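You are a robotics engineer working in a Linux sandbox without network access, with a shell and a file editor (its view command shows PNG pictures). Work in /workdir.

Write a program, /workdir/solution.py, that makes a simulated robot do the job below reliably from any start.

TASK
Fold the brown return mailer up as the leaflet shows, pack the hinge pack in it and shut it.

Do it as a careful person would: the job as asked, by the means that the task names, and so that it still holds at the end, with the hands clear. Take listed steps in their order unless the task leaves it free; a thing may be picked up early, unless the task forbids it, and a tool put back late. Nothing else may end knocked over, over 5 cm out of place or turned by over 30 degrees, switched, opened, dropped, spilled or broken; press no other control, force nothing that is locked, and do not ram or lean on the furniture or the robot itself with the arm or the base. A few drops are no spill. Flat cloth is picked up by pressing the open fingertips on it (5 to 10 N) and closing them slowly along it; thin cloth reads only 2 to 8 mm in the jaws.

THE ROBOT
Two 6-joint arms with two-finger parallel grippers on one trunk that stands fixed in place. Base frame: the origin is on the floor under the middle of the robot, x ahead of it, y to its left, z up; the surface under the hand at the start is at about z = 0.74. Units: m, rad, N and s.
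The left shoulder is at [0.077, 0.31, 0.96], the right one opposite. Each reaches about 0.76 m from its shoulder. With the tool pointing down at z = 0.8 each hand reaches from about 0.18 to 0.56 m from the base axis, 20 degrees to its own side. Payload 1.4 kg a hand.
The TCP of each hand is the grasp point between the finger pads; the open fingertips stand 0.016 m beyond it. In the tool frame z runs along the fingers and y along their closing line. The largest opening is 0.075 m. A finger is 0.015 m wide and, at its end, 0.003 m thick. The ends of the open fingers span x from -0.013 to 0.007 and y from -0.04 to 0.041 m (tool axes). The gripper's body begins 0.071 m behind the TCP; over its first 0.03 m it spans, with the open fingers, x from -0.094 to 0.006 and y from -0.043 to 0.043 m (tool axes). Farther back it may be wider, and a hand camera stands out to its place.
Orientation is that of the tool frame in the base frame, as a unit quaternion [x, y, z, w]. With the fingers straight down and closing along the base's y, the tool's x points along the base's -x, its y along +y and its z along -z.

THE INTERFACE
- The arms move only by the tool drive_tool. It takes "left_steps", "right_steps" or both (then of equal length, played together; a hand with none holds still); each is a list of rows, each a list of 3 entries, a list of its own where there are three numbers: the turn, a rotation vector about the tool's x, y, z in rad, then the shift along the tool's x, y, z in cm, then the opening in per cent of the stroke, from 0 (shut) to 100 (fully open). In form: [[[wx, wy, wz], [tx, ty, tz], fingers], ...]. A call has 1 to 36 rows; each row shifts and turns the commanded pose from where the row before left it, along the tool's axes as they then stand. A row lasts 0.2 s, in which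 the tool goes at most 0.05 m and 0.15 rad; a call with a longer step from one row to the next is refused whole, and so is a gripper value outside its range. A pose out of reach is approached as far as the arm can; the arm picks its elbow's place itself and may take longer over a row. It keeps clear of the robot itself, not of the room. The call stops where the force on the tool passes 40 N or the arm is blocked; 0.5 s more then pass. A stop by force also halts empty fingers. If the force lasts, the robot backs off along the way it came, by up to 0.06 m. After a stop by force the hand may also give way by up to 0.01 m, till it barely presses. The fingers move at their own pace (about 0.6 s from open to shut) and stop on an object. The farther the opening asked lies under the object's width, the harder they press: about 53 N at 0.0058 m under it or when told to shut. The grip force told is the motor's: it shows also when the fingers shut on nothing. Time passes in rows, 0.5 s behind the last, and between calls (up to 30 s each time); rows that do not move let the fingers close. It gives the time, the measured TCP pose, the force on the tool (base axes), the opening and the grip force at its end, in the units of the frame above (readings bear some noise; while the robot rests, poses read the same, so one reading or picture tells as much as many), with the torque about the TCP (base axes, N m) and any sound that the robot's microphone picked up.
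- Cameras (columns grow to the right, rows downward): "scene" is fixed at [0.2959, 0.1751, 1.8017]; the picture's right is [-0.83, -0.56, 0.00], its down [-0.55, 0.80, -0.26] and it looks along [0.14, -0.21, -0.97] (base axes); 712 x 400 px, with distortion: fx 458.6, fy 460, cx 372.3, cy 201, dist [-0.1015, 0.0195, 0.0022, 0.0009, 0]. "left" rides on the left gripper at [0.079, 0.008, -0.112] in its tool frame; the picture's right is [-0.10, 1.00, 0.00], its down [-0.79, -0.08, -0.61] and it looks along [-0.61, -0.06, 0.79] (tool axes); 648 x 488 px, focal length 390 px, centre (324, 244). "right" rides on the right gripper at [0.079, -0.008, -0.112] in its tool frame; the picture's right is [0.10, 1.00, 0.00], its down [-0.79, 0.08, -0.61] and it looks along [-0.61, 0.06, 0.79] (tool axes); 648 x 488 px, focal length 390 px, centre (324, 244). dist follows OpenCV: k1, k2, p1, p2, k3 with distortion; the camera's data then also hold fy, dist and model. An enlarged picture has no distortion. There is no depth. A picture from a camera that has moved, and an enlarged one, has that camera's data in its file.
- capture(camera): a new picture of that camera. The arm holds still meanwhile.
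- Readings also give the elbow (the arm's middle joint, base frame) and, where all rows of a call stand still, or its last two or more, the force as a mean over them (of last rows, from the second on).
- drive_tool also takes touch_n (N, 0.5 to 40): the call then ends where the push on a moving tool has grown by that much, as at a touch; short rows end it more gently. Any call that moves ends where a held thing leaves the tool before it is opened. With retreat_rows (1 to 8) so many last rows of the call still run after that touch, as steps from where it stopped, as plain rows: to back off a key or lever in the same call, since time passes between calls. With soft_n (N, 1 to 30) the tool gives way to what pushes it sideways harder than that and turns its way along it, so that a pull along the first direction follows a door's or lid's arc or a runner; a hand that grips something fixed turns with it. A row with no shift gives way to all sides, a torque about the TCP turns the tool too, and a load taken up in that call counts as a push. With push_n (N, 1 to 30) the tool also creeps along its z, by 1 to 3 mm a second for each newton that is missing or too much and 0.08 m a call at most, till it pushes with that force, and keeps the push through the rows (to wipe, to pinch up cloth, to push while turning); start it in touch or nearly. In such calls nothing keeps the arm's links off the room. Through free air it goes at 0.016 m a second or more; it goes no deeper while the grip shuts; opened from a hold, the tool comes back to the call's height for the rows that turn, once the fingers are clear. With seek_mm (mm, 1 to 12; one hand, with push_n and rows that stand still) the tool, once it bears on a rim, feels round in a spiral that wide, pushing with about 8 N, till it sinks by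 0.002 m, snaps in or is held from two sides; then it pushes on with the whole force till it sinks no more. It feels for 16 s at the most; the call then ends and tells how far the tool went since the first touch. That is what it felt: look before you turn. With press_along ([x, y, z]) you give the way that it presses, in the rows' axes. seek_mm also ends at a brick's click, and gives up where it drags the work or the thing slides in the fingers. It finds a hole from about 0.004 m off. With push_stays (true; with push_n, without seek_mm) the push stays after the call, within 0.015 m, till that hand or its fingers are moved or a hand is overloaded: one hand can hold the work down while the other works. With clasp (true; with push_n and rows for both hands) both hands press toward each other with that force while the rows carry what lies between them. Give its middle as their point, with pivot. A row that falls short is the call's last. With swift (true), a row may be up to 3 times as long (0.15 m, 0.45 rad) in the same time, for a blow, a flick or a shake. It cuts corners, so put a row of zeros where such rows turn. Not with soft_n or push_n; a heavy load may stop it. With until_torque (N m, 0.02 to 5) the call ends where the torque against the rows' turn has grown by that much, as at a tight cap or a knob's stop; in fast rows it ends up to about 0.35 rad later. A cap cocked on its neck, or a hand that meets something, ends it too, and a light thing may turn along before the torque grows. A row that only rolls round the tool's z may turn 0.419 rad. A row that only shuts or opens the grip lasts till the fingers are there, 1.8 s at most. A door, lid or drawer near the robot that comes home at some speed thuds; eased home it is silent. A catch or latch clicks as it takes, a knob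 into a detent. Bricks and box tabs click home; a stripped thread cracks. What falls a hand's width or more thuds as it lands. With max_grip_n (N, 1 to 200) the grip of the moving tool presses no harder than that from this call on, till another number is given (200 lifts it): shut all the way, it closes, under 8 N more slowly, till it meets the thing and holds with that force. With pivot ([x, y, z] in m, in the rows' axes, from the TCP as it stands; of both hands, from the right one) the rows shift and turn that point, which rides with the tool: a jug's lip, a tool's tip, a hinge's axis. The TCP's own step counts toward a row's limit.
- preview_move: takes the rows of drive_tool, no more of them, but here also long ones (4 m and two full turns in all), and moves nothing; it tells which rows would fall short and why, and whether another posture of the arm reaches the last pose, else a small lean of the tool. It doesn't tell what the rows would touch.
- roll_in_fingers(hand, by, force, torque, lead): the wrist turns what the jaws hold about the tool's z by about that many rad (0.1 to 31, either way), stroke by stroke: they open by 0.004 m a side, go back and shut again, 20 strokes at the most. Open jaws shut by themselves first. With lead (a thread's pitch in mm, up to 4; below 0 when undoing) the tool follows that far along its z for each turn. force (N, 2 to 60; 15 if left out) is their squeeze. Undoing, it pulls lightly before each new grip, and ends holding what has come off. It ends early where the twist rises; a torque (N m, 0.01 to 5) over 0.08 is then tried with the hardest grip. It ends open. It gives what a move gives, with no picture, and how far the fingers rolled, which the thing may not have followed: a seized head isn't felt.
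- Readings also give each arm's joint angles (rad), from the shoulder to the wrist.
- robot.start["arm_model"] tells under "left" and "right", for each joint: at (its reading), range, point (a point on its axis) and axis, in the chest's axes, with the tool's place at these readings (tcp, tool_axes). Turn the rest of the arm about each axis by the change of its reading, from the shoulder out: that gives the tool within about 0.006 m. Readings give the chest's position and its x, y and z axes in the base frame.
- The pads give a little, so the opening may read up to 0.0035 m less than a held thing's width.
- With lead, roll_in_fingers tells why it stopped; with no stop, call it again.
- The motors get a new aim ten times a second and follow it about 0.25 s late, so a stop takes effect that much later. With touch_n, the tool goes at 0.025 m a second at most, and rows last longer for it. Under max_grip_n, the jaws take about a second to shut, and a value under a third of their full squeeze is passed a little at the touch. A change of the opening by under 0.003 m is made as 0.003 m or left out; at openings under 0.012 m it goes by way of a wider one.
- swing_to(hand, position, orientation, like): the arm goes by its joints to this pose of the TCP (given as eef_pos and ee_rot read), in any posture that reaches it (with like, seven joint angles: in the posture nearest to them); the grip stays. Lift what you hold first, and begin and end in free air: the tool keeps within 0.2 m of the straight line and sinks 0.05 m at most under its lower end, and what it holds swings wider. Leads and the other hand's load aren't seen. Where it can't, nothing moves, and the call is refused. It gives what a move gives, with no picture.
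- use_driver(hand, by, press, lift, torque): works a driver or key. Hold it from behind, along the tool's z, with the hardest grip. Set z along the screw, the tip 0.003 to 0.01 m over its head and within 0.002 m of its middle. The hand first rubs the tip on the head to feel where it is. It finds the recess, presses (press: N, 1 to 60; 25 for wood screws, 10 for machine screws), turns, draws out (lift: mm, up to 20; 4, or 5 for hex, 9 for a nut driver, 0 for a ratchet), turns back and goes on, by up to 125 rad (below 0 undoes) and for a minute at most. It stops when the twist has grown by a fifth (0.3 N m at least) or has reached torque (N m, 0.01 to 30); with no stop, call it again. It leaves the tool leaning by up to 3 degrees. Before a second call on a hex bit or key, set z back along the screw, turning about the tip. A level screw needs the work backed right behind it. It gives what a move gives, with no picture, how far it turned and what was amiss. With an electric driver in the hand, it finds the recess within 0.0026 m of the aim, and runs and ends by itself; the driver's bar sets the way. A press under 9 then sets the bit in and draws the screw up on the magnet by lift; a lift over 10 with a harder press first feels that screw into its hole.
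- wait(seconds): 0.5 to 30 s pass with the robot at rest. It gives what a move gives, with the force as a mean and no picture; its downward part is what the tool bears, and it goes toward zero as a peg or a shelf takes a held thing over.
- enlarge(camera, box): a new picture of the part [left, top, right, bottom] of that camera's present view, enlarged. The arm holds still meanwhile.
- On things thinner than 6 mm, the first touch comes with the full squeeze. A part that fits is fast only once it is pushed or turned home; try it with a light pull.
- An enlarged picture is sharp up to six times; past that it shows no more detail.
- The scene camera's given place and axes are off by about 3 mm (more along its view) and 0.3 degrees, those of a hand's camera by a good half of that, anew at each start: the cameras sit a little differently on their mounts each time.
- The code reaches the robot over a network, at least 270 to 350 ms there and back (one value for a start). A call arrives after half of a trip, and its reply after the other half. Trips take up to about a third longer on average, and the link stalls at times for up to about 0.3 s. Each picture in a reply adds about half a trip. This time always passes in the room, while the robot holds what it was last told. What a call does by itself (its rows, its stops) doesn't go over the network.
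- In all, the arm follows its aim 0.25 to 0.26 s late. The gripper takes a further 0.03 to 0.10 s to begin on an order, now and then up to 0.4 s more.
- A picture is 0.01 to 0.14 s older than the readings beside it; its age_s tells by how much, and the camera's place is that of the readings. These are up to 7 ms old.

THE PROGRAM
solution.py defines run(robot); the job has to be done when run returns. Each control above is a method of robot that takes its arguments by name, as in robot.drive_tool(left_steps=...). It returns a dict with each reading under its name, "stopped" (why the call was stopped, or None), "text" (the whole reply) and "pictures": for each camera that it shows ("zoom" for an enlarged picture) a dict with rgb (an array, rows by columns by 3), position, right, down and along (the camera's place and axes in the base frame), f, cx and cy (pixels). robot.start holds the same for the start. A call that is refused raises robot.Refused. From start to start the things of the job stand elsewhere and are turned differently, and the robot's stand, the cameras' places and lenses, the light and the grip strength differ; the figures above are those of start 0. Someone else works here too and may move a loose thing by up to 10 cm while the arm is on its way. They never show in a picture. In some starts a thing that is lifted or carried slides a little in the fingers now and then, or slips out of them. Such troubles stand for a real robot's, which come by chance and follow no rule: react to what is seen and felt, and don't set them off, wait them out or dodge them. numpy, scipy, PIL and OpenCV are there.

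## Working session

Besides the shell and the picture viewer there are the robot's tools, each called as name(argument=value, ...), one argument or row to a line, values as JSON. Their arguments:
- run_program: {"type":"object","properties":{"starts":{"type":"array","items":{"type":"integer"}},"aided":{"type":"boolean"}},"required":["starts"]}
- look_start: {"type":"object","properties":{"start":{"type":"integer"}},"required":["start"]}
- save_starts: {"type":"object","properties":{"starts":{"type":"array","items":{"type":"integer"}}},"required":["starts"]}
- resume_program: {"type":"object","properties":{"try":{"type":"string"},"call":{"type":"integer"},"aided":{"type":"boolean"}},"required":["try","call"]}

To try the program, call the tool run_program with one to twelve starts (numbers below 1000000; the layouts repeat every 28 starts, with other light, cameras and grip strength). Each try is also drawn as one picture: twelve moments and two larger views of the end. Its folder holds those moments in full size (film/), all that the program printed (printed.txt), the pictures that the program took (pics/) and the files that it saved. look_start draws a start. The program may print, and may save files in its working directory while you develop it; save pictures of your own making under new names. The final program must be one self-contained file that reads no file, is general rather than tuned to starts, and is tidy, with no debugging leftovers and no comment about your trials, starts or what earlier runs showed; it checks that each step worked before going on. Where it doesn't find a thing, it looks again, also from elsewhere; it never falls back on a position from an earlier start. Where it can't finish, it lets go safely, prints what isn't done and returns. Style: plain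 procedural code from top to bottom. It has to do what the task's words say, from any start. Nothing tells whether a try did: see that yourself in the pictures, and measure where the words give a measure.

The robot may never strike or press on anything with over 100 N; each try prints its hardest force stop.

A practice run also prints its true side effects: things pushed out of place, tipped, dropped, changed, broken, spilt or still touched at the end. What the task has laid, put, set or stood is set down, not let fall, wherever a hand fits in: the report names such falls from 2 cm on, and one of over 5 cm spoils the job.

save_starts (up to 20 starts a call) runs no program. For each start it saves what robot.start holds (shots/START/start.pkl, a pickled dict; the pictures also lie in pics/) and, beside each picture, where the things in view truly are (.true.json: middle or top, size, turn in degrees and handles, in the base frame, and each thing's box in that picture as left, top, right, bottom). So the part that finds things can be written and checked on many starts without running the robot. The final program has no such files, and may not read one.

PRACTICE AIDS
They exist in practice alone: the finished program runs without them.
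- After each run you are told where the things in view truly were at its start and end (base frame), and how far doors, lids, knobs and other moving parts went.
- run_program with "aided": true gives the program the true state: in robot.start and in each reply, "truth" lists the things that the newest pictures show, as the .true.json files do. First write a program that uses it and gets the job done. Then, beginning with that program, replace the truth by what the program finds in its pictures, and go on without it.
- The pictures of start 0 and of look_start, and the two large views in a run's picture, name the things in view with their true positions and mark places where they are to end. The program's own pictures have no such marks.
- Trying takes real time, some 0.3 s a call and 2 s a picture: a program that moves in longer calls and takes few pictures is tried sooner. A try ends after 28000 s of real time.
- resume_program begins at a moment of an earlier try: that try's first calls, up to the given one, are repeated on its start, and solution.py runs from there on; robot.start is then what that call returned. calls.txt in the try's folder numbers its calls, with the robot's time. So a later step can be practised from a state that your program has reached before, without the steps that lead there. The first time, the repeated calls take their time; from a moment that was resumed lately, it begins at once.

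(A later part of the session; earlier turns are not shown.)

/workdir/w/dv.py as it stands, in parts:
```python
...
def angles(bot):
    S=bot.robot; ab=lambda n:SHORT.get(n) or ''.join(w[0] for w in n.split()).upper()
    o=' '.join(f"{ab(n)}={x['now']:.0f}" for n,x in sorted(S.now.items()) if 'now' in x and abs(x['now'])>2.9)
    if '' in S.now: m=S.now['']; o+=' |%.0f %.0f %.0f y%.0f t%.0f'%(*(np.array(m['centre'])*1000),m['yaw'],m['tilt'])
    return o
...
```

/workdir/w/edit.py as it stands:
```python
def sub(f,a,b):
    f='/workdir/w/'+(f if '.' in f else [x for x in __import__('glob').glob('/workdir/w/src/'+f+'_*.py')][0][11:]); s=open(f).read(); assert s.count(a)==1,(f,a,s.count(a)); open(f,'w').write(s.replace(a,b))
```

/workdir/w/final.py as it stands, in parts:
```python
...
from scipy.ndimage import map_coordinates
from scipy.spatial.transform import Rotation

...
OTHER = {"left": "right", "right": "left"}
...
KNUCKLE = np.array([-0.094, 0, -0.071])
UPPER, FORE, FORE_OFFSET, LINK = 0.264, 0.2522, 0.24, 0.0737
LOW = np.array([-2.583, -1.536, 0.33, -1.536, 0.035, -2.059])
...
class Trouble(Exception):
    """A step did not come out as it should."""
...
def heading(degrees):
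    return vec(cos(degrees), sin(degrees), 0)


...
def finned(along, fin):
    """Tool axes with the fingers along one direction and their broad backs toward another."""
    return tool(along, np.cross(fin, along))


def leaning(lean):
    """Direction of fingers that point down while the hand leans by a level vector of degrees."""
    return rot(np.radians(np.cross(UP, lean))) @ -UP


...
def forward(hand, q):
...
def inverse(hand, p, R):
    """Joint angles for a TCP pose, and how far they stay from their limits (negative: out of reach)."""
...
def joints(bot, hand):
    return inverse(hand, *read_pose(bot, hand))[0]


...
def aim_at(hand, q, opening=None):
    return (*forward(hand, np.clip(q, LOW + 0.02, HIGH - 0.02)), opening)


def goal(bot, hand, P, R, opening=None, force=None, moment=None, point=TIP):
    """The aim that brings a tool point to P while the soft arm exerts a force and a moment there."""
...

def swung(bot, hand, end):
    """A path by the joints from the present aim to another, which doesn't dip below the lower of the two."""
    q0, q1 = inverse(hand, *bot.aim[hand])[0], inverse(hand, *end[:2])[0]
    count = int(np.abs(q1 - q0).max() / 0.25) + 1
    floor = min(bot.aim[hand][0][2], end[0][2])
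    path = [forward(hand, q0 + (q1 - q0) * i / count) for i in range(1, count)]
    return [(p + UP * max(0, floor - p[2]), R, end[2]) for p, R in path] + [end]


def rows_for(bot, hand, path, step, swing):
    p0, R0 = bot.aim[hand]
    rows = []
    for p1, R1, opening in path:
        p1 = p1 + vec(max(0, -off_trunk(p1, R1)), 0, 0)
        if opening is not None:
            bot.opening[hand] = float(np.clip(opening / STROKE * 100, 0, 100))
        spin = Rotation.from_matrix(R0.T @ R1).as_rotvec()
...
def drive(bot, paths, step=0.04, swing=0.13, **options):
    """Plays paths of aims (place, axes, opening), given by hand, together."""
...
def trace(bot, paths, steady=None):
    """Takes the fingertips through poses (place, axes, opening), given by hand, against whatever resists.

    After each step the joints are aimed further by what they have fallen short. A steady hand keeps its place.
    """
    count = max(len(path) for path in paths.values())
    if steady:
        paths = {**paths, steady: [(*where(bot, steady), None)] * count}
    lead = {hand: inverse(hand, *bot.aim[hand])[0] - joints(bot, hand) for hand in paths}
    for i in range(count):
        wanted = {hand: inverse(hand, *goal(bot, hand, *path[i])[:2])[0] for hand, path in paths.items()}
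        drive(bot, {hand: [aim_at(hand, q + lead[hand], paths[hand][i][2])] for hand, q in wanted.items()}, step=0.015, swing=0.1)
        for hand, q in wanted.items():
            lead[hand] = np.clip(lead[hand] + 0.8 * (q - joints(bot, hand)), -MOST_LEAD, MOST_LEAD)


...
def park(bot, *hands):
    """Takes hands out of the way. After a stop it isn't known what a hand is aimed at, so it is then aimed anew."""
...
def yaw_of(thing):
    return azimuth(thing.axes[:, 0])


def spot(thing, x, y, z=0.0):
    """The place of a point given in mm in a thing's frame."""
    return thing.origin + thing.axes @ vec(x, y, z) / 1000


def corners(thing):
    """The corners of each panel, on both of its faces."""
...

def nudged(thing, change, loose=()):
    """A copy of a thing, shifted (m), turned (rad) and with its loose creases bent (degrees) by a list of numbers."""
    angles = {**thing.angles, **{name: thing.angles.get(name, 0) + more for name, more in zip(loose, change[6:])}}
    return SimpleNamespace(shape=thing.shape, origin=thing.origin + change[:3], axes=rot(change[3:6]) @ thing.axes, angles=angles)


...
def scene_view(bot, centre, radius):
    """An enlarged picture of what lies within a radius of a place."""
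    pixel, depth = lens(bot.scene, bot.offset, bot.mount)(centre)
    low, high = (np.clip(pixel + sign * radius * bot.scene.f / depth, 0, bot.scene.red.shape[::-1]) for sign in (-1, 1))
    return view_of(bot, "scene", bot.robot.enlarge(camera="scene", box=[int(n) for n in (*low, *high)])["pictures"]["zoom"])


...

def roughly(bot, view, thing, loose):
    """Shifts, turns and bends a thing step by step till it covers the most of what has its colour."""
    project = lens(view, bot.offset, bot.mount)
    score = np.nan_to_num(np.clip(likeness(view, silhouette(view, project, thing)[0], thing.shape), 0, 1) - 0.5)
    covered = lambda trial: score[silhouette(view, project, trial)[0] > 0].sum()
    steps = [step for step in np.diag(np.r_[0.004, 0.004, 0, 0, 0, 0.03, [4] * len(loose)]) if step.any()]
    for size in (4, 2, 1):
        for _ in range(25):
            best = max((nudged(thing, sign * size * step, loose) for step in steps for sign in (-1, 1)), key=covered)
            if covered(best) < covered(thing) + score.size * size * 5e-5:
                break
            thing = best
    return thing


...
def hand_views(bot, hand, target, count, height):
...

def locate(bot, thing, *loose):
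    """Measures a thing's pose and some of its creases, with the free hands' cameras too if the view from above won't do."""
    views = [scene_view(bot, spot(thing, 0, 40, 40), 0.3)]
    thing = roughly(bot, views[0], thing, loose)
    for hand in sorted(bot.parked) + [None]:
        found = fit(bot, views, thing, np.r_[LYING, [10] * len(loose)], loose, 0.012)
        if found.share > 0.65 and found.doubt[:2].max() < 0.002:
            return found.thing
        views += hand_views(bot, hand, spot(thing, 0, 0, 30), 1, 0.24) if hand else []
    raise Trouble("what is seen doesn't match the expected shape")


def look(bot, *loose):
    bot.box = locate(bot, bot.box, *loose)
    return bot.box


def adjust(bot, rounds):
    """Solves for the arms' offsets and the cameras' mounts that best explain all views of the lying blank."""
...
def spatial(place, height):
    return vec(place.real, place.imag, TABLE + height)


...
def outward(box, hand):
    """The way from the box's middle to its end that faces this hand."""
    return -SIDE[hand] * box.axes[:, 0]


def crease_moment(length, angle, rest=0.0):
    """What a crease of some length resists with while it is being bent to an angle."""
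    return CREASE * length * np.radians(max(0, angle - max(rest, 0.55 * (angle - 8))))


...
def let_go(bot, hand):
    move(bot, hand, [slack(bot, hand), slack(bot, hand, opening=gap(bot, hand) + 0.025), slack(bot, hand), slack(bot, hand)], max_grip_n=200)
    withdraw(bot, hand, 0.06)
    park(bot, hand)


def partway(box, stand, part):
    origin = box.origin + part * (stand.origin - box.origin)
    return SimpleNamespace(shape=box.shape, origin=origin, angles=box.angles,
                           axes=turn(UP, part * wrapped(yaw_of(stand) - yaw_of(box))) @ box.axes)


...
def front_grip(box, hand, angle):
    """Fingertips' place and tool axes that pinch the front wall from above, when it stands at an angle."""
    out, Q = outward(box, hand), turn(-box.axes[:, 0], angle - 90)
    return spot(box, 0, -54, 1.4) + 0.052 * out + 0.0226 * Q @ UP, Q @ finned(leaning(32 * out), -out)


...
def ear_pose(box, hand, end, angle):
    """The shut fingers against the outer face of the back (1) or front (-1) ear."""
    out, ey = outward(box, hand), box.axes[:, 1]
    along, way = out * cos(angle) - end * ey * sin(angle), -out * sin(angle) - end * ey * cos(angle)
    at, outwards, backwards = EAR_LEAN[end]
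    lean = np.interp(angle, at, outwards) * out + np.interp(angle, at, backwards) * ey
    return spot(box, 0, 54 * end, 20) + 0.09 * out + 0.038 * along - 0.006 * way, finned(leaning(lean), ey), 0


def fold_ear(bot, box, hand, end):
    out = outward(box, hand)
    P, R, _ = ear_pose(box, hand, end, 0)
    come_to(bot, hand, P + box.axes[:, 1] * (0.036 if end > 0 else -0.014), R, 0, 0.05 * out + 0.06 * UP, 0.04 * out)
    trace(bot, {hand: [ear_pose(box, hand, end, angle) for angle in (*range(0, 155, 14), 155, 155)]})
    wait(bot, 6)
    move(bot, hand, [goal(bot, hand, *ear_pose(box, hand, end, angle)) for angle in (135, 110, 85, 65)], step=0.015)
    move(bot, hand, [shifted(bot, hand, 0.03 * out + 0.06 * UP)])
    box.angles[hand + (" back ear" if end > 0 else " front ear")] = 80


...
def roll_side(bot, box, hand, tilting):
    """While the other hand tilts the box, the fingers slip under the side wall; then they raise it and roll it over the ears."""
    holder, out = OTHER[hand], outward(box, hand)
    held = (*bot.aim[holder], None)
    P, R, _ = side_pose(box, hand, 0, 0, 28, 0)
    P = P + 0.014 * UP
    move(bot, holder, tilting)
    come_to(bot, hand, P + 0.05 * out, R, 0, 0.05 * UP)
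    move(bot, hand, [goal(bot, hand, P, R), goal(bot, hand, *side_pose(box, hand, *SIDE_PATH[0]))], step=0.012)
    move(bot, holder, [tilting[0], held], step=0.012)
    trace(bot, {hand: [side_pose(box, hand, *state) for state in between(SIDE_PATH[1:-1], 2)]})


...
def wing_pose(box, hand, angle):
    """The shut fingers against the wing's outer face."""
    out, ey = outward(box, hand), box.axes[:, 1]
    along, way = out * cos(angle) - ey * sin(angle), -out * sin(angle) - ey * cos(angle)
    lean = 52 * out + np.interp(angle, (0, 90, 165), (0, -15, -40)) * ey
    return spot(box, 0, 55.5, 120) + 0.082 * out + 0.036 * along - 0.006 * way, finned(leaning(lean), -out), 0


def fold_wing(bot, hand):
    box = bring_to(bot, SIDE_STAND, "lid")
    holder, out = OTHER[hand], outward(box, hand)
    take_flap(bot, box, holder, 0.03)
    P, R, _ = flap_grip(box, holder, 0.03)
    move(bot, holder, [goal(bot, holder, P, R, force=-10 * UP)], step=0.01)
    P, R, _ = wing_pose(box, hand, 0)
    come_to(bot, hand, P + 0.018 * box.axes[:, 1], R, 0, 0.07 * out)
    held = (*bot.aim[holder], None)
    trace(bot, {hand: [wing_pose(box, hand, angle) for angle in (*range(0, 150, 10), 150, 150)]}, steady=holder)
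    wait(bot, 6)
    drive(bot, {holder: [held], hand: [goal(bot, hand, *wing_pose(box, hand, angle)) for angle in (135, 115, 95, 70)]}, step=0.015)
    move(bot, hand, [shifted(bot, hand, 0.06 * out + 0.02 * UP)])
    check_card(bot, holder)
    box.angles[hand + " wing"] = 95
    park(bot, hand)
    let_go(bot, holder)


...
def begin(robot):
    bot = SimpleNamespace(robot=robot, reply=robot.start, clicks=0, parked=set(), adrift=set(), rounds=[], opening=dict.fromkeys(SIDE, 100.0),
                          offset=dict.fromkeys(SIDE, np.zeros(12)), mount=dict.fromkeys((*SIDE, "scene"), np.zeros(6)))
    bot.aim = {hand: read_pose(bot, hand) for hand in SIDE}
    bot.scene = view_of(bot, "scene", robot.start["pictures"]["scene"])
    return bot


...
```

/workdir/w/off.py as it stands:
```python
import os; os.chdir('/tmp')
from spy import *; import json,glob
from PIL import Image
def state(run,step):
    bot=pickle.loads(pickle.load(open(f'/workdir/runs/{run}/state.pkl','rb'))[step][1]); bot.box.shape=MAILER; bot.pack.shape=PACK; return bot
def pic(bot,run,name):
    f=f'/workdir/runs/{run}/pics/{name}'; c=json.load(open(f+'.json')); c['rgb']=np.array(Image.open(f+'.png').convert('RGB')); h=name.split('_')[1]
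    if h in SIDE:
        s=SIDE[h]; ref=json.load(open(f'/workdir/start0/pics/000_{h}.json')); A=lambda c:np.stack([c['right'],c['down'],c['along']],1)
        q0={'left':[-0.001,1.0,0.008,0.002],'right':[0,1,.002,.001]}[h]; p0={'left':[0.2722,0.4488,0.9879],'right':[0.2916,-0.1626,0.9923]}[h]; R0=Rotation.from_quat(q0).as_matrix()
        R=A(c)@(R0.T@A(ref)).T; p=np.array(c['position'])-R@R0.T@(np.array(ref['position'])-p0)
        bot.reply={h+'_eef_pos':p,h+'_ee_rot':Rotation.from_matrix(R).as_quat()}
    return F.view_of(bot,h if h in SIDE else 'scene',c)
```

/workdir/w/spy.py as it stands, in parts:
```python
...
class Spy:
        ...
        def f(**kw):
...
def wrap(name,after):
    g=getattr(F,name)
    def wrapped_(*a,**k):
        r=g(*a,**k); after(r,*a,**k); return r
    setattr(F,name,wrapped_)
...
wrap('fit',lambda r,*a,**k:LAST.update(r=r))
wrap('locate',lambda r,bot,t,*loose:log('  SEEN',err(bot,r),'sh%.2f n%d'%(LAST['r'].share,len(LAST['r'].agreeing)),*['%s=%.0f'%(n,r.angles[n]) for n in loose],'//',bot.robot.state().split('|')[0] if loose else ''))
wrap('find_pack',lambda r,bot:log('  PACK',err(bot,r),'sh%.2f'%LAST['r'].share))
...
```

```bash
cd /workdir/w; python3 - <<'E'
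from edit import sub
sub('a','''def swung(bot, hand, end):
    """A path by the joints from the present aim to another, which doesn't dip below the lower of the two."""
    q0, q1 = inverse(hand, *bot.aim[hand])[0], inverse(hand, *end[:2])[0]
    count = int(np.abs(q1 - q0).max() / 0.25) + 1
    floor = min(bot.aim[hand][0][2], end[0][2])
    path = [forward(hand, q0 + (q1 - q0) * i / count) for i in range(1, count)]
    return [(p + UP * max(0, floor - p[2]), R, end[2]) for p, R in path] + [end]
''','''def swung(bot, hand, end):
    """A path by the joints from the present aim to another. It doesn't dip, and arches over the mailer if need be."""
    q0, q1 = inverse(hand, *bot.aim[hand])[0], inverse(hand, *end[:2])[0]
    floor, card = min(bot.aim[hand][0][2], end[0][2]), raised_card(bot.box)

    def arch(rise, count):
        poses = [forward(hand, q0 + (q1 - q0) * t - vec(0, rise, 0, 0, 0, 0) * min(1, 5 * t, 5 - 5 * t)) for t in np.arange(1, count) / count]
        return [(p + UP * max(0, floor - p[2]), R, end[2]) for p, R in poses]

    def crowding(rise):
        clear = [(cdist(p + HAND[:, :3] @ R.T, card) - HAND[:, 3:]).min(initial=1) for p, R, _ in arch(rise, 20)]
        return np.mean(np.minimum(np.array(clear) - 0.025, 0) ** 2) + 2e-5 * rise

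    rise = min(np.arange(0, 0.7, 0.1), key=crowding)
    return arch(rise, max(int(np.abs(q1 - q0).max() / 0.25) + 1, 10 * (rise > 0))) + [end]
''')
sub('a','''UPPER, FORE,''','''# Balls that cover the hand: their middles in the tool frame and their radii.
HAND = np.array([(0, 0.015, 0.005, 0.015), (0, -0.015, 0.005, 0.015), (0, 0, -0.035, 0.035), (0, 0, -0.095, 0.04),
                 (-0.06, 0, -0.1, 0.04), (*CAMERA, 0.03), (*WRIST, 0.045)])
UPPER, FORE,''')
sub('a','from scipy.spatial.transform','from scipy.spatial.distance import cdist\nfrom scipy.spatial.transform')
sub('b','''def nudged(''','''def raised_card(box):
    """Points all over those parts of the mailer that stand up from the table."""
    faces = [points[:len(points) // 2] for points in corners(box).values()] if box else []
    points = vec(*[a + (b - a) * t for face in faces for a, b in product(face, face) for t in (0.1, 0.3, 0.5)]).reshape(-1, 3)
    return points[points[:, 2] > TABLE + 0.02]


def nudged(''')
sub('b','''def roughly(bot, view, thing, loose):
    """Shifts, turns and bends a thing step by step till it covers the most of what has its colour."""
''','''def roughly(bot, view, thing, loose, far):
    """Shifts, turns and bends a thing, from near or far, till it covers the most of what has its colour."""
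''')
sub('b','''    steps = [step for step in np.diag(np.r_[0.004''','''    if far:
        thing = max((nudged(thing, vec(x, y, 0, 0, 0, 10 * yaw)) for x, y, yaw in product(np.linspace(-0.1, 0.1, 9), repeat=3)), key=covered)
    steps = [step for step in np.diag(np.r_[0.004''')
sub('c','''    thing = roughly(bot, views[0], thing, loose)
    for hand in sorted(bot.parked) + [None]:
        found = fit(bot, views, thing, np.r_[LYING, [10] * len(loose)], loose, 0.012)
        if found.share > 0.65 and found.doubt[:2].max() < 0.002:
            return found.thing
        views += hand_views(bot, hand, spot(thing, 0, 0, 30), 1, 0.24) if hand else []
''','''    for hand in sorted(bot.parked) + [None]:
        for far in (False, True):
            found = fit(bot, views, roughly(bot, views[0], thing, loose, far), np.r_[LYING, [10] * len(loose)], loose, 0.012)
            if found.share > 0.65 and found.doubt[:2].max() < 0.002:
                return found.thing
        views += hand_views(bot, hand, spot(found.thing, 0, 0, 30), 1, 0.24) if hand else []
''')
sub('g','clicks=0,','box=None, clicks=0,')
sub('a','''    """Takes the fingertips through poses (place, axes, opening), given by hand, against whatever resists.
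''','''    """Takes the fingertips through poses (place, axes, opening and any force foreseen), given by hand, against whatever resists.
''')
sub('a','''        wanted = {hand: inverse(hand, *goal(bot, hand, *path[i])[:2])[0] for hand, path in paths.items()}
        drive(bot, {hand: [aim_at(hand, q + lead[hand], paths[hand][i][2])] for hand, q in wanted.items()}, step=0.015, swing=0.1)
        for hand, q in wanted.items():
            lead[hand] = np.clip(lead[hand] + 0.8 * (q - joints(bot, hand)), -MOST_LEAD, MOST_LEAD)
''','''        aimed = lambda hand, *pose: inverse(hand, *goal(bot, hand, *pose)[:2])[0]
        drive(bot, {hand: [aim_at(hand, aimed(hand, *path[i]) + lead[hand], path[i][2])] for hand, path in paths.items()}, step=0.015, swing=0.1)
        for hand, path in paths.items():
            lead[hand] = np.clip(lead[hand] + 0.8 * (aimed(hand, *path[i][:2]) - joints(bot, hand)), -MOST_LEAD, MOST_LEAD)
''')
sub('e','''    return spot(box, 0, 54 * end, 20) + 0.09 * out + 0.038 * along - 0.006 * way, finned(leaning(lean), ey), 0
''','''    P = spot(box, 0, 54 * end, 20) + 0.09 * out + 0.037 * along - 0.006 * way
    return P, finned(leaning(lean), ey), 0, way * crease_moment(0.048, angle) / 0.037
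''')
sub('e',"P, R, _ = ear_pose(box, hand, end, 0)","P, R = ear_pose(box, hand, end, 0)[:2]")
sub('e',"goal(bot, hand, *ear_pose(box, hand, end, angle))","goal(bot, hand, *ear_pose(box, hand, end, angle)[:2])")
sub('e','''"""The shut fingers against the outer face of the back (1) or front (-1) ear."""''','''"""The shut fingers against the outer face of the back (1) or front (-1) ear, and the force that bends it."""''')
sub('f','''    return spot(box, 0, 55.5, 120) + 0.082 * out + 0.036 * along - 0.006 * way, finned(leaning(lean), -out), 0
''','''    P = spot(box, 0, 55.5, 120) + 0.082 * out + 0.033 * along - 0.006 * way
    return P, finned(leaning(lean), -out), 0, way * crease_moment(0.085, angle) / 0.033
''')
sub('f','''"""The shut fingers against the wing's outer face."""''','''"""The shut fingers against the wing's outer face, and the force that bends it."""''')
sub('f',"P, R, _ = wing_pose(box, hand, 0)","P, R = wing_pose(box, hand, 0)[:2]")
sub('f',"goal(bot, hand, *wing_pose(box, hand, angle))","goal(bot, hand, *wing_pose(box, hand, angle)[:2])")
sub('f','''    box.angles[hand + " wing"] = 95
    park(bot, hand)
    let_go(bot, holder)
''','''    box.angles[hand + " wing"] = 45
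    park(bot, hand)
    let_go(bot, holder)
    if look(bot, "lid", hand + " wing").angles[hand + " wing"] < 58:
        raise Trouble("the wing doesn't stay bent")
    bot.box.angles[hand + " wing"] = 85
''')
E
./mk; cat > t10.py <<'E'
from off import *
import time
run='068_start24'; bot=state(run,8); names=sorted(x.split('/')[-1][:-4] for x in glob.glob(f'/workdir/runs/{run}/pics/*.png')); print(names[-8:])
zs=[n for n in names if 'zoom' in n]
for z,guess in ((zs[-3],None),(zs[-1],F.LID_STAND)):
  v=pic(bot,run,z)
  for w in ('left wing','right wing'):
    box=nudged(bot.box,np.zeros(6)); box.angles.update({'left wing':39,'right wing':83}); box.angles[w]=45
    if guess: box=partway(box,guess,1)
    t=time.time(); f=F.fit(bot,[v],roughly(bot,v,box,('lid',w),guess is not None),np.r_[LYING,10,10],('lid',w),0.012); print(w,np.round(f.thing.origin*1000),round(yaw_of(f.thing)),'%.0f'%f.thing.angles[w],'%.2f'%f.share,np.round(f.doubt[-1],1),'%.1fs'%(time.time()-t))
bot.box=partway(bot.box,F.LID_STAND,1); P,R=front_grip(bot.box,'right',90); bot.aim['right']=goal(bot,'right',P-0.06*R[:,2],R)[:2]
t=time.time(); p=swung(bot,'right',goal(bot,'right',vec(.29,-.4,.92),finned(-UP,heading(0)))); print(time.time()-t,[np.round(a[0]*1000).tolist() for a in p])
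E
python3 t10.py
```

```text
['404_left', '406_zoom', '441_zoom', '476_zoom', '484_zoom', '493_zoom', '496_left', '499_right']
left wing [406.  10. 740.] -91 45 1.13 9.9 0.3s
right wing [406.  10. 740.] -91 85 1.11 3.4 0.3s
left wing [424. -67. 740.] -116 39 1.05 2.5 1.2s
right wing [424. -66. 740.] -115 60 1.06 4.9 1.1s
0.019256114959716797 [[355.0, -33.0, 927.0], [370.0, -83.0, 1022.0], [381.0, -132.0, 1024.0], [384.0, -180.0, 1026.0], [379.0, -226.0, 1029.0], [368.0, -269.0, 1032.0], [350.0, -308.0, 1035.0], [328.0, -342.0, 1039.0], [314.0, -373.0, 984.0], [287.0, -398.0, 937.0]]
```

```bash
cd /workdir/w; python3 - <<'E'
from edit import sub
sub('c','''def locate(bot, thing, *loose):
    """Measures a thing's pose and some of its creases, with the free hands' cameras too if the view from above won't do."""
    views = [scene_view(bot, spot(thing, 0, 40, 40), 0.3)]
''','''def look(bot, *loose, views=()):
    """Measures the mailer's pose and some of its creases, with the free hands' cameras too if the view from above won't do."""
    views = [*views, scene_view(bot, spot(bot.box, 0, 40, 40), 0.3)]
''')
sub('c','roughly(bot, views[0], thing, loose, far)','roughly(bot, views[0], bot.box, loose, far)')
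sub('c','''                return found.thing
        views +=''','''                bot.box = found.thing
                return bot.box
        views +=''')
sub('c','''def look(bot, *loose):
    bot.box = locate(bot, bot.box, *loose)
    return bot.box


''','')
sub('c',"what is seen doesn't match the expected shape","the mailer doesn't look as it should")
sub('f','''    box.angles[hand + " wing"] = 45
    park(bot, hand)
    let_go(bot, holder)
    if look(bot, "lid", hand + " wing").angles[hand + " wing"] < 58:
        raise Trouble("the wing doesn't stay bent")
    bot.box.angles[hand + " wing"] = 85
''','''    box.angles[wing] = 55
    park(bot, hand)
    let_go(bot, holder)
    if look(bot, "lid", wing, views=hand_views(bot, hand, spot(box, 0, 40, 120) + 0.08 * out, 1, 0.24)).angles[wing] < 68:
        raise Trouble("the wing doesn't stay bent")
''')
sub('f','holder, out = OTHER[hand], outward(box, hand)\n    take_flap','holder, out, wing = OTHER[hand], outward(box, hand), hand + " wing"\n    take_flap')
sub('spy.py',"wrap('locate',lambda r,bot,t,*loose:","wrap('look',lambda r,bot,*loose,**k:")
E
./sol "'068_start24',6"
```

```text
(no output)
```

resume_program(
  try="068_start24",
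  call=355,
  aided=true,
)

```text
start 24: the program ran to its end; ended at 1007 s after 160 calls; force stops 0; side effects: none; picture: runs/070_start24/film.png
truly, at the start (base frame, m): brown return mailer middle [0.449, -0.07, 0.741], turned 175.0 degrees; hinge pack middle [0.574, 0.25, 0.753], turned -89.0 degrees; brown return mailer inside top [0.448, -0.074, 0.743], turned 175.0 degrees; brown return mailer right back ear middle [0.328, -0.138, 0.741], turned to 0.0 degrees (shut 90.0, open 0.0); brown return mailer right lid wing middle [0.333, -0.221, 0.741], turned to 0.0 degrees (shut 90.0, open 0.0); brown return mailer right wall top middle [0.3, -0.056, 0.741], turned to 0.0 degrees (shut 90.0, open 0.0); brown return mailer right outer wall middle [0.329, -0.059, 0.741], turned to -0.0 degrees (shut 90.0, open 0.0); brown return mailer right inner wall middle [0.27, -0.053, 0.741], turned to 0.0 degrees (shut 90.0, open 0.0); brown return mailer back wall middle [0.441, -0.151, 0.741], turned to -0.0 degrees (shut 90.0, open 0.0); brown return mailer lid middle [0.434, -0.229, 0.741], turned to -0.0 degrees (shut 90.0, open 0.0); brown return mailer right front ear middle [0.343, 0.019, 0.741], turned to -0.0 degrees (shut 90.0, open 0.0); brown return mailer tuck flap middle [0.427, -0.304, 0.741], turned to -0.0 degrees (shut 90.0, open 0.0); brown return mailer front wall middle [0.456, 0.01, 0.741], turned to 0.0 degrees (shut 90.0, open 0.0); brown return mailer left lid wing middle [0.534, -0.24, 0.741], turned to 0.0 degrees (shut 90.0, open 0.0); brown return mailer left back ear middle [0.554, -0.16, 0.741], turned to 0.0 degrees (shut 90.0, open 0.0); brown return mailer left outer wall middle [0.568, -0.082, 0.741], turned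 to -0.0 degrees (shut 90.0, open 0.0)
truly, at the end (base frame, m): brown return mailer middle [0.413, 0.007, 0.741], turned -149.0 degrees; hinge pack middle [0.422, -0.018, 0.756], turned -150.0 degrees; brown return mailer inside top [0.415, 0.003, 0.743], turned -149.0 degrees; brown return mailer right lid wing middle [0.357, -0.065, 0.848], turned to 83.1 degrees (shut 90.0, open 0.0); brown return mailer right wall top middle [0.335, -0.039, 0.795], turned to 80.6 degrees (shut 90.0, open 0.0); brown return mailer front wall middle [0.385, 0.053, 0.768], turned to 89.8 degrees (shut 90.0, open 0.0); brown return mailer right outer wall middle [0.332, -0.041, 0.768], turned to 89.5 degrees (shut 90.0, open 0.0); brown return mailer right inner wall middle [0.339, -0.037, 0.77], turned to 98.6 degrees (shut 90.0, open 0.0); brown return mailer lid middle [0.44, -0.039, 0.847], turned to 0.1 degrees (shut 90.0, open 0.0); brown return mailer tuck flap middle [0.428, -0.019, 0.907], turned to 69.1 degrees (shut 90.0, open 0.0); seat cover middle [0.612, -0.619, 0.798], its own corners [[0.482, -0.736, 0.799], [0.73, -0.741, 0.799], [0.737, -0.509, 0.799], [0.489, -0.504, 0.799]], 100% lying open; stool seat board middle [0.61, -0.62, 0.789], turned 0.0 degrees; brown return mailer left wall top middle [0.491, 0.053, 0.795], turned to 80.4 degrees (shut 90.0, open 0.0); brown return mailer back wall middle [0.44, -0.039, 0.768], turned to 90.7 degrees (shut 90.0, open 0.0); brown return mailer left inner wall middle [0.487, 0.051, 0.77], turned to 98.7 degrees (shut 90.0, open 0.0); brown return mailer left outer wall middle [0.493, 0.054, 0.768], turned to 89.5 degrees (shut 90.0, open 0.0)
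truly, parts that move: brown return mailer right back ear turns from 90 (shut) to 0 (open) degrees: 0 at the start, -7.4 to 153.2 on the way, 89.5 at the end; brown return mailer right lid wing turns from 90 (shut) to 0 (open) degrees: 0 at the start, -1.5 to 140.9 on the way, 83.1 at the end; brown return mailer right wall top turns from 90 (shut) to 0 (open) degrees: 0 at the start, 0 to 99.3 on the way, 80.6 at the end; brown return mailer right outer wall turns from 90 (shut) to 0 (open) degrees: -0 at the start, -0 to 90.6 on the way, 89.5 at the end; brown return mailer right inner wall turns from 90 (shut) to 0 (open) degrees: 0 at the start, 0 to 109.3 on the way, 98.6 at the end; brown return mailer back wall turns from 90 (shut) to 0 (open) degrees: -0 at the start, -0 to 90.7 on the way, 90.7 at the end; brown return mailer lid turns from 90 (shut) to 0 (open) degrees: -0 at the start, -1.6 to 9.3 on the way, 0.1 at the end; brown return mailer right front ear turns from 90 (shut) to 0 (open) degrees: -0 at the start, -0 to 157.4 on the way, 89.5 at the end
TROUBLE 9 the mailer doesn't look as it should
```

```bash
cd /workdir; w/G "070*" "SEEN|==|!!|weak|PACK" 200; w/G "070*" "LLW|crease_flap" 140 's/ (L|R)(BE|FE|IW|OW|WT)=[0-9]+//g; s/ (B|F)=(8[89]|9[01])//g; s/ P4.*//; s/ RLW=83//; s/<[a-z_]* / /' | grep -E "trace|fold_wing|crease_flap"; ls runs/070*/fit*
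```

```text
# 070_start24
== STEP 6 fold the right wing after call 355
  SEEN at 411 8 y-91 err -1.4 -0.5 y-0.4 sh1.13 n148 lid=-3 // LIW=99 LWT=80 RIW=99 RWT=80 
  SEEN at 409 9 y-91 err -1.9 0.2 y-0.4 sh1.17 n236 lid=-2 right wing=83 // LIW=99 LWT=80 RIW=99 RLW=83 RWT=80 
== STEP 7 fold the left wing after call 392
  SEEN at 408 9 y-91 err -2.1 0.5 y-0.1 sh1.11 n147 lid=-2 // LIW=99 LWT=80 RIW=99 RLW=83 RWT=80 
  SEEN at 409 9 y-90 err -0.1 -0.3 y0.7 sh1.04 n284 lid=-0 left wing=79 // LIW=99 LLW=84 LWT=80 RIW=99 RLW=83 RWT=80 
== STEP 8 fold the flap after call 428
  SEEN at 408 10 y-92 err -1.6 -0.0 y-0.7 sh1.09 n131 lid=-1 // LIW=99 LLW=84 LWT=80 RIW=99 RLW=83 RWT=80 
  weak fit sh1.01 n106 [0.7 0.9]
  SEEN at 416 2 y-150 err -2.7 3.8 y-0.0 sh1.01 n106 lid=-1 // LWT=80 RIW=99 RLW=83 RWT=80 
== STEP 9 shut the lid after call 446
  weak fit sh1.02 n128 [0.8 1.2]
  SEEN at 409 8 y-151 err -2.1 4.5 y0.0 sh1.02 n128 lid=-3 flap=55 // LWT=80 RIW=99 RLW=83 RWT=80 Flap=66 
  weak fit sh1.08 n128 [0.8 1.2]
  SEEN at 417 7 y-149 err -1.8 4.0 y-0.4 sh1.08 n128 lid=-4 flap=54 // LWT=80 RIW=99 RLW=83 RWT=80 Flap=66 
  weak fit sh0.62 n95 [0.7 0.6]
  weak fit sh0.62 n94 [0.7 0.6]
  weak fit sh0.45 n148 [0.4 0.6]
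  weak fit sh0.45 n150 [0.4 0.6]
  weak fit sh0.33 n153 [0.4 0.5]
  weak fit sh0.35 n155 [0.4 0.6]
== TROUBLE shut the lid : the mailer doesn't look as it should @ shut_lid wrapped_ look
[402] trace l(-113 58 121) f(-0 -8 0) c6 g0 r(32 56 181) f(-1 5 -8) c12 g2 LLW=8 |406 10 742 y-91 t0
[403] trace l(-114 51 121) f(0 -7 1) c5 g0 r(31 51 181) f(0 2 -10) c10 g2 LLW=12 Flap=-3 |405 9 742 y-90 t0
[404] trace l(-112 46 121) f(1 -10 0) c6 g0 r(32 51 181) f(-0 1 -11) c12 g2 LLW=19 Flap=-4 |405 9 741 y-90 t0
[405] trace l(-109 39 122) f(-0 -2 1) c9 g0 r(32 51 181) f(-1 4 -10) c11 g2 LLW=32 Flap=-4 |405 9 742 y-90 t0
[406] trace l(-108 33 122) f(1 0 1) c8 g0 r(32 51 181) f(-2 6 -10) c11 g2 LLW=41 Flap=-4 |405 9 742 y-90 t0
[407] trace l(-103 29 121) f(2 -2 0) c6 g0 r(32 53 181) f(-3 8 -10) c11 g2 LLW=56 |405 9 742 y-90 t0
[408] trace l(-95 16 114) f(1 -1 2) c5 g0 r(31 58 181) f(-2 9 -9) c11 g2 LLW=79 |405 9 742 y-90 t0
[409] trace l(-89 22 123) f(1 6 2) c5 g0 r(31 61 181) f(-2 5 -9) c11 g2 LLW=88 Flap=4 |405 9 742 y-90 t1
[410] trace l(-86 28 124) f(2 1 1) c3 g0 r(30 62 181) f(-1 5 -8) c12 g2 LLW=92 Flap=5 |405 9 743 y-90 t2
[411] trace l(-80 27 126) f(2 3 1) c2 g0 r(31 62 181) f(-0 2 -8) c9 g2 LLW=102 Flap=5 |405 9 743 y-90 t2
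[412] trace l(-77 30 126) f(2 2 1) c3 g0 r(31 59 181) f(0 1 -8) c10 g2 LLW=110 Flap=4 |405 9 742 y-91 t1
[413] trace l(-70 31 128) f(2 7 1) c2 g0 r(31 57 181) f(-0 5 -6) c9 g2 LLW=122 |406 10 742 y-91 t0
[414] trace l(-67 37 130) f(2 3 -2) c3 g0 r(32 57 180) f(-0 6 -6) c7 g2 LLW=131 |406 10 742 y-91 t0
[415] trace l(-65 38 126) f(2 4 -3) c3 g0 r(33 58 180) f(-0 9 -5) c8 g2 LLW=136 |406 10 742 y-91 t0
[416] trace l(-64 42 122) f(3 3 -1) c4 g0 r(32 57 180) f(-0 9 -5) c6 g2 LLW=142 |406 10 742 y-91 t0
[417] trace l(-58 36 121) f(2 4 0) c4 g0 r(32 56 180) f(-0 10 -4) c7 g2 LLW=142 |406 10 742 y-91 t0
[418] fold_wing l(-57 36 121) f(2 5 0) c1 g0 r(32 56 180) f(0 5 -6) c6 g2 LLW=142 |406 10 742 y-91 t0
[419] fold_wing l(-98 25 119) f(-1 8 2) c2 g0 r(32 57 181) f(-0 4 -9) c9 g2 LLW=84 |406 10 742 y-91 t0
[420] fold_wing l(-159 25 137) f(-1 2 2) c3 g0 r(32 57 181) f(-0 5 -8) c11 g2 LLW=84 |406 10 742 y-91 t0
[431] trace r(51 -54 23) f(3 -3 3) c2 g34 LLW=84 |406 10 741 y-91 t0
[439] trace r(8 55 182) f(-5 2 2) c5 g50 LLW=84 |415 -1 741 y-150 t0
[441] crease_flap r(10 132 127) f(-2 1 -7) c9 g2 LLW=84 Lid=3 Flap=116 |420 -11 776 y-150 t41
[442] crease_flap r(10 132 127) f(-2 1 -7) c8 g2 LLW=84 Lid=3 Flap=116 |420 -11 776 y-150 t41
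[443] crease_flap r(12 37 168) f(-5 -2 0) c5 g2 LLW=84 Flap=66 |408 4 744 y-151 t3
[459] trace r(1 62 42) f(-1 1 3) c3 g0 LLW=84 Flap=66 |415 3 741 y-149 t0
[460] trace r(2 62 43) f(-6 3 2) c1 g0 LLW=84 Flap=66 |415 3 741 y-149 t0
[461] trace r(1 62 44) f(-10 6 2) c3 g0 LLW=84 Flap=66 |415 3 741 y-149 t0
[463] trace l(0 20 190) f(-3 10 4) c2 g48 r(0 62 44) f(-11 7 2) c1 g0 LLW=84 Flap=66 |415 3 741 y-149 t0
[464] trace l(-1 22 191) f(-4 15 7) c1 g48 r(0 62 44) f(-11 7 2) c2 g0 LLW=84 Flap=66 |415 3 741 y-149 t0
[465] trace l(-0 22 193) f(-4 15 7) c6 g48 r(0 62 44) f(-11 7 2) c1 g0 LLW=84 Flap=66 |415 3 741 y-149 t0
[466] trace l(-0 23 190) f(-0 2 -1) c6 g48 r(-2 61 46) f(-4 2 2) c2 g0 LLW=84 Flap=66 |415 4 741 y-149 t0
[467] trace l(0 22 181) f(-2 6 2) c8 g48 r(-3 60 46) f(2 -2 2) c3 g0 LLW=84 Flap=66 |414 4 741 y-149 t0
[468] trace l(0 20 176) f(-2 7 3) c10 g48 r(-0 57 44) f(2 -1 2) c4 g0 LLW=84 Flap=66 |413 6 741 y-149 t0
[469] trace l(-1 18 171) f(1 -1 1) c4 g48 r(0 57 44) f(3 -2 2) c2 g0 LLW=84 Flap=66 |413 6 741 y-149 t0
[470] trace l(0 15 170) f(1 -2 0) c8 g48 r(0 58 44) f(3 -1 2) c2 g0 LLW=84 Flap=66 |413 7 741 y-149 t0
[471] trace l(1 11 166) f(-0 -0 1) c4 g48 r(1 57 44) f(3 -1 2) c1 g0 LLW=84 Flap=66 |413 7 741 y-149 t0
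[472] trace l(-0 10 165) f(-1 0 1) c5 g48 r(0 59 45) f(-2 1 1) c7 g0 LLW=84 Flap=66 |413 7 741 y-149 t0
[473] trace l(0 8 162) f(-1 -0 -1) c5 g48 r(0 58 45) f(-8 4 1) c0 g0 LLW=84 Flap=72 |413 7 741 y-149 t0
[474] trace l(0 4 157) f(0 -4 -3) c6 g48 r(0 58 45) f(-8 4 0) c2 g0 LLW=84 Flap=81 |413 7 741 y-149 t0
[475] trace l(-0 1 151) f(-0 -2 -4) c5 g45 r(0 58 45) f(-12 6 -0) c2 g0 LLW=84 Lid=5 Flap=93 |413 7 741 y-149 t0
[476] trace l(-0 0 147) f(-0 -3 -5) c5 g45 r(-0 58 45) f(-16 9 -1) c2 g0 LLW=84 Lid=5 Flap=103 |413 7 741 y-149 t0
[477] trace l(-1 -3 142) f(1 -5 -6) c6 g46 r(-1 58 44) f(-5 3 -1) c2 g0 LLW=84 Lid=7 Flap=109 |413 7 741 y-149 t0
[478] trace l(-1 -4 138) f(0 -4 -7) c7 g43 r(-1 58 44) f(-1 1 0) c2 g0 LLW=84 Lid=9 Flap=114 |413 7 741 y-149 t0
[479] trace l(0 -19 120) f(-2 1 -5) c4 g42 r(-1 58 43) f(3 -2 1) c1 g0 LLW=84 Lid=8 Flap=124 |413 7 741 y-149 t0
[480] trace l(3 -36 99) f(-1 0 -1) c2 g39 r(2 57 42) f(-3 2 1) c3 g0 LLW=84 Flap=69 |413 7 741 y-149 t0
[481] trace l(0 -24 106) f(2 -4 1) c6 g39 r(2 57 43) f(-5 3 1) c3 g0 LLW=84 Flap=69 |413 7 741 y-149 t0
[482] trace l(1 -20 112) f(0 -2 1) c4 g39 r(-2 58 45) f(-2 2 1) c7 g0 LLW=84 Flap=69 |413 7 741 y-149 t0
[483] trace l(-1 -23 106) f(1 -2 2) c1 g36 r(0 58 45) f(-1 0 1) c2 g0 LLW=84 Flap=69 |413 7 741 y-149 t0
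[484] trace l(-1 -23 105) f(1 -3 2) c6 g36 r(-0 58 44) f(1 -0 1) c9 g0 LLW=84 Flap=69 |413 7 741 y-149 t0
[485] trace l(1 -26 103) f(-1 -0 1) c3 g36 r(-0 58 44) f(1 -0 1) c1 g0 LLW=84 Flap=69 |413 7 741 y-149 t0
[486] trace l(-1 -28 100) f(-1 2 -2) c1 g34 r(-1 58 44) f(-0 1 1) c3 g0 LLW=84 Flap=69 |413 7 741 y-149 t0
[487] trace l(0 -28 94) f(0 0 -1) c4 g34 r(-0 59 43) f(-2 2 1) c1 g0 LLW=84 Flap=69 |413 7 741 y-149 t0
[488] trace l(2 -30 91) f(-2 1 -4) c2 g34 r(1 57 44) f(-10 6 1) c2 g0 LLW=84 Flap=69 |413 7 741 y-149 t0
[489] trace l(-0 -31 87) f(-2 1 -2) c3 g34 r(1 58 46) f(-6 3 0) c7 g0 LLW=84 Flap=69 |413 7 741 y-149 t0
[490] trace l(-1 -33 82) f(-1 1 -2) c4 g34 r(-1 59 46) f(-7 4 -1) c0 g0 LLW=84 Flap=69 |413 7 741 y-149 t0
[491] trace l(1 -34 79) f(-2 2 -2) c3 g34 r(-1 58 45) f(-3 2 -0) c5 g0 LLW=84 Flap=69 |413 7 741 y-149 t0
[492] trace l(0 -35 74) f(-1 1 -1) c2 g34 r(-1 58 44) f(-4 3 -0) c1 g0 LLW=84 Flap=69 |413 7 741 y-149 t0
[493] trace l(1 -33 75) f(-1 -0 3) c3 g30 r(1 58 43) f(-5 3 -0) c1 g0 LLW=84 Flap=69 |413 7 741 y-149 t0
[494] trace l(-0 -35 73) f(-1 0 5) c1 g30 r(1 59 43) f(-4 2 0) c7 g0 LLW=84 Flap=69 |413 7 741 y-149 t0
[495] trace l(-2 -37 73) f(0 2 3) c4 g30 r(1 57 43) f(-4 2 0) c2 g0 LLW=84 Flap=69 |413 7 741 y-149 t0
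[496] trace l(1 -38 70) f(-2 2 4) c4 g33 r(1 57 43) f(-12 8 0) c2 g0 LLW=84 Flap=69 |413 7 741 y-149 t0
[497] trace l(1 -40 72) f(-2 3 3) c2 g33 r(-0 58 45) f(-12 8 0) c2 g0 LLW=84 Flap=69 |413 7 741 y-149 t0
[498] trace l(-1 -42 75) f(-3 7 -0) c2 g36 r(-0 58 44) f(-13 8 -0) c1 g0 LLW=84 Flap=69 |413 7 741 y-149 t0
[499] trace l(0 -46 69) f(-4 8 0) c2 g38 r(-0 58 44) f(-13 8 -0) c1 g0 LLW=84 Flap=69 |413 7 741 y-149 t0
[500] trace l(0 -46 63) f(-1 4 0) c3 g38 r(0 58 46) f(-13 8 -1) c2 g0 LLW=84 Flap=69 |413 7 741 y-149 t0
[501] trace l(-1 -49 59) f(-2 6 1) c1 g42 r(0 58 46) f(-12 7 -1) c2 g0 LLW=84 Flap=69 |413 7 741 y-149 t0
[502] trace l(-2 -51 53) f(-1 6 0) c3 g42 r(0 58 45) f(-12 6 -2) c1 g0 LLW=84 |413 7 741 y-149 t0
[503] trace l(1 -50 47) f(-2 6 0) c3 g42 r(-1 59 45) f(-8 4 -2) c3 g0 LLW=84 |413 7 741 y-149 t0
[504] trace l(0 -50 46) f(-3 7 0) c5 g42 r(0 58 43) f(-8 4 -1) c4 g0 LLW=84 |413 7 741 y-149 t0
[505] trace l(-0 -50 46) f(-3 7 -0) c1 g42 r(0 57 43) f(-8 4 -1) c2 g0 LLW=84 |413 7 741 y-149 t0
runs/070_start24/fit_356.jpg
runs/070_start24/fit_392.jpg
runs/070_start24/fit_393.jpg
runs/070_start24/fit_428.jpg
runs/070_start24/fit_429.jpg
runs/070_start24/fit_437.jpg
runs/070_start24/fit_447.jpg
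runs/070_start24/fit_457.jpg
runs/070_start24/fit_509.jpg
runs/070_start24/fit_512.jpg
runs/070_start24/fit_515.jpg
```

```bash
cd /workdir; sed -n '/def .*flap/,$p' w/lid.py | cut -c1-220 | head -120; ls runs | tail -n 14
```

```text
def flap_grip(box, hand, flap=0.0, lid=0.0):
    """Tool pose that pinches the tuck flap, folded by an angle, on the upright lid; and the crease's place beside it."""
    out, ex = outward(box, hand), box.axes[:, 0]
    hinge = spot(box, 0, 55, 54.5) + 0.03 * out + turn(ex, lid) @ UP * 0.1044
    Q = turn(ex, lid + flap)
    return hinge + Q @ UP * 0.022, Q @ finned(leaning(55, out), -out), hinge


def wing_pose(box, hand, angle):
    out, ey = outward(box, hand), box.axes[:, 1]
    along, way = out * cos(angle) - ey * sin(angle), -out * sin(angle) - ey * cos(angle)
    P = spot(box, 0, 55.5, 120) + 0.082 * out + 0.036 * along - 0.006 * way
    lean = 52 * out + np.interp(angle, (0, 90, 165), (0, -15, -40)) * ey
    return P, finned(leaning(np.linalg.norm(lean), lean), -out), way


def pack_grip(hand, centre, yaw, fin, tilt, lean):
    """Tool pose across the pack's width; tilt turns the hand about the pack's length, lean along it."""
    along = heading(yaw) * fin
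    return centre * vec(1, 1, 0) + UP * (TABLE + 0.011), turn(heading(yaw), tilt) @ finned(leaning(lean, -along), along)


def choose_grip(box, centre, yaw):
    best = None
    for hand in SIDE:
        for fin in (1, -1):
            for tilt in (0, -8, 8, -15, 15, -22, 22):
                for lean in (0, -12, 12, 24):
                    P, R = pack_grip(hand, centre, yaw, fin, tilt, lean)
                    take = min(margin(hand, P, R), margin(hand, P + 0.06 * UP, R))
                    for flip in (0, 180):
                        turned = azimuth(box.axes[:, 0]) + flip
                        P, R = pack_grip(hand, spot(box, 0, -3), turned, fin, 0, lean)
                        room = min(take, margin(hand, P, R), margin(hand, P + 0.1 * UP, R), 0.2)
                        score = room - 0.004 * abs(tilt) - 0.001 * abs(lean) - 0.0003 * abs((turned - yaw + 180) % 360 - 180)
                        if best is None or score > best[0]:
                            best = score, room, hand, fin, tilt, lean, turned
    return best[1:]


def stow_pack(bot, box, centre, yaw):
    room, hand, fin, tilt, lean, turned = choose_grip(box, centre, yaw)
    log("grip", room, hand, fin, tilt, lean, turned)
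    P, R = pack_grip(hand, centre, yaw, fin, tilt, lean)
    move(bot, hand, swung(bot, hand, goal(bot, hand, P - 0.06 * R[:, 2], R, STROKE)) + [goal(bot, hand, P - 0.025 * R[:, 2], R)], max_grip_n=25)
    settle(bot, hand, P - 0.025 * R[:, 2], R)
    move(bot, hand, [shifted(bot, hand, 0.025 * R[:, 2])] + [shifted(bot, hand, 0.025 * R[:, 2], 0)] * 6, step=0.012)
    note(bot, "gripped", hand)
    P1, R1 = pack_grip(hand, spot(box, 0, -3), turned, fin, 0, lean)
    front = -box.axes[:, 1]
    R1 = turn(np.cross(UP, front), 4) @ R1
    move(bot, hand, [goal(bot, hand, P - 0.04 * R[:, 2] + 0.05 * UP, R)], step=0.025)
    note(bot, "lifted", hand); log(bot.robot.T["hinge pack"])
    move(bot, hand, [goal(bot, hand, P1 + 0.1 * UP + 0.05 * front + 0.16 * outward(box, hand), R1), goal(bot, hand, P1 + 0.09 * UP + 0.04 * front, R1),
                     goal(bot, hand, P1 + 0.07 * UP, R1)], step=0.025)
    settle(bot, hand, P1 + 0.07 * UP, R1)
    note(bot, "over", hand); log(bot.robot.T["hinge pack"])
    move(bot, hand, [shifted(bot, hand, -0.072 * UP)] * 2, step=0.012)
    note(bot, "down", hand); log(bot.robot.T["hinge pack"])
    move(bot, hand, [shifted(bot, hand, 0 * UP, 0.058)] * 3 + [shifted(bot, hand, 0.075 * UP), shifted(bot, hand, 0.09 * UP + 0.04 * front)], step=0.02, max_grip_n=200)
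    park(bot, hand)
    note(bot, "stowed"); log(bot.robot.T["hinge pack"])


def take_flap(bot, box, hand):
    P, R, _ = flap_grip(box, hand)
    move(bot, hand, swung(bot, hand, goal(bot, hand, P - 0.08 * R[:, 2], R, 0.04)) + [goal(bot, hand, P, R)], step=0.03)
    settle(bot, hand, P, R)
    move(bot, hand, [shifted(bot, hand, 0 * UP, 0)] * 3)
    note(bot, "flap taken", hand)
    if gap(bot, hand) < 0.0015:
        raise Trouble("the flap isn't in the jaws")


def brace(bot, box, hand, push=np.zeros(3), at=np.zeros(3), angle=0.0):
    """The aim that holds the box down by its flap against a push at a place."""
    P, R, hinge = flap_grip(box, hand, angle)
    ex, ey, _ = box.axes.T
    moment = np.cross(hinge - at, push)
    moment += ex * (crease_moment(0.156, angle) - moment @ ex)
    force = -push + ey * (0.25 * push @ ey + crease_moment(0.156, angle) / 0.159) - 10 * UP
    return goal(bot, hand, hinge, R, None, force, moment, TIP + R.T @ (hinge - P))


def fold_wing(bot, box, hand):
    holder, out, ey = OTHER[hand], outward(box, hand), box.axes[:, 1]
    P, R, way = wing_pose(box, hand, 0)
    P = P + 0.018 * ey
    drive(bot, {holder: [brace(bot, box, holder)], hand: swung(bot, hand, goal(bot, hand, P + 0.07 * out, R, 0)) + [goal(bot, hand, P, R)]}, step=0.03)
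    note(bot, "behind the wing", holder, hand)
    extra = np.zeros(3)
    for angle in (0, 25, 50, 75, 100, 120, 140, 155, 167, 167):
        P, R, way = wing_pose(box, hand, angle)
        push = way * crease_moment(0.096, angle) / 0.036
        drive(bot, {holder: [brace(bot, box, holder, push, P)], hand: [goal(bot, hand, P, R, None, push + extra)]}, step=0.012, swing=0.1)
        J = jacobian(hand, joints(bot, hand), TIP)[:3]
        extra = extra + 0.9 * np.linalg.solve(J / STIFFNESS @ J.T + 0.001 * np.eye(3), P - where(bot, hand)[0])
        extra *= min(1, 6 / np.linalg.norm(extra))
        note(bot, f"wing {angle}", holder, hand)
    wait(bot, 6)
    drive(bot, {holder: [brace(bot, box, holder)], hand: [goal(bot, hand, *wing_pose(box, hand, a)[:2]) for a in (145, 120, 95, 70)]}, step=0.015)
    move(bot, hand, [shifted(bot, hand, 0.06 * out + 0.02 * UP)])
    note(bot, "wing done", holder, hand)


def crease_flap(bot, box, hand):
    """Twists the flap over while the box rocks back on its rear edge, which adds to what the wrist can turn."""
    ex, ey, _ = box.axes.T
    edge = spot(box, 0, 55.5)

    def twisted(flap, tilt, load=1.0):
        P, R, hinge = flap_grip(box, hand, flap)
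        Q, moment = turn(-ex, tilt), crease_moment(0.156, flap)
        force = -6 * UP + ey * (moment + 0.1 - 6 * 0.159 * sin(tilt)) / (0.159 * cos(tilt))
        return goal(bot, hand, edge + Q @ (hinge - edge), Q @ R, None, force * load, ex * moment * load, TIP + R.T @ (hinge - P))

    for angles in ((15, 0), (35, 3), (55, 8), (78, 16), (96, 25), (110, 33), (118, 40), (118, 40)):
        move(bot, hand, [twisted(*angles)], step=0.012, swing=0.1)
        note(bot, f"twist {angles}", hand)
    move(bot, hand, [twisted(*angles, 0.3) for angles in ((100, 30), (82, 18), (68, 6), (62, 0))], step=0.012, swing=0.1)
059_start24
060_start24
061_start24
062_start24
062_start25
063_start24
063_start25
064_start24
065_start24
066_start24
067_start24
068_start24
069_start24
070_start24
```

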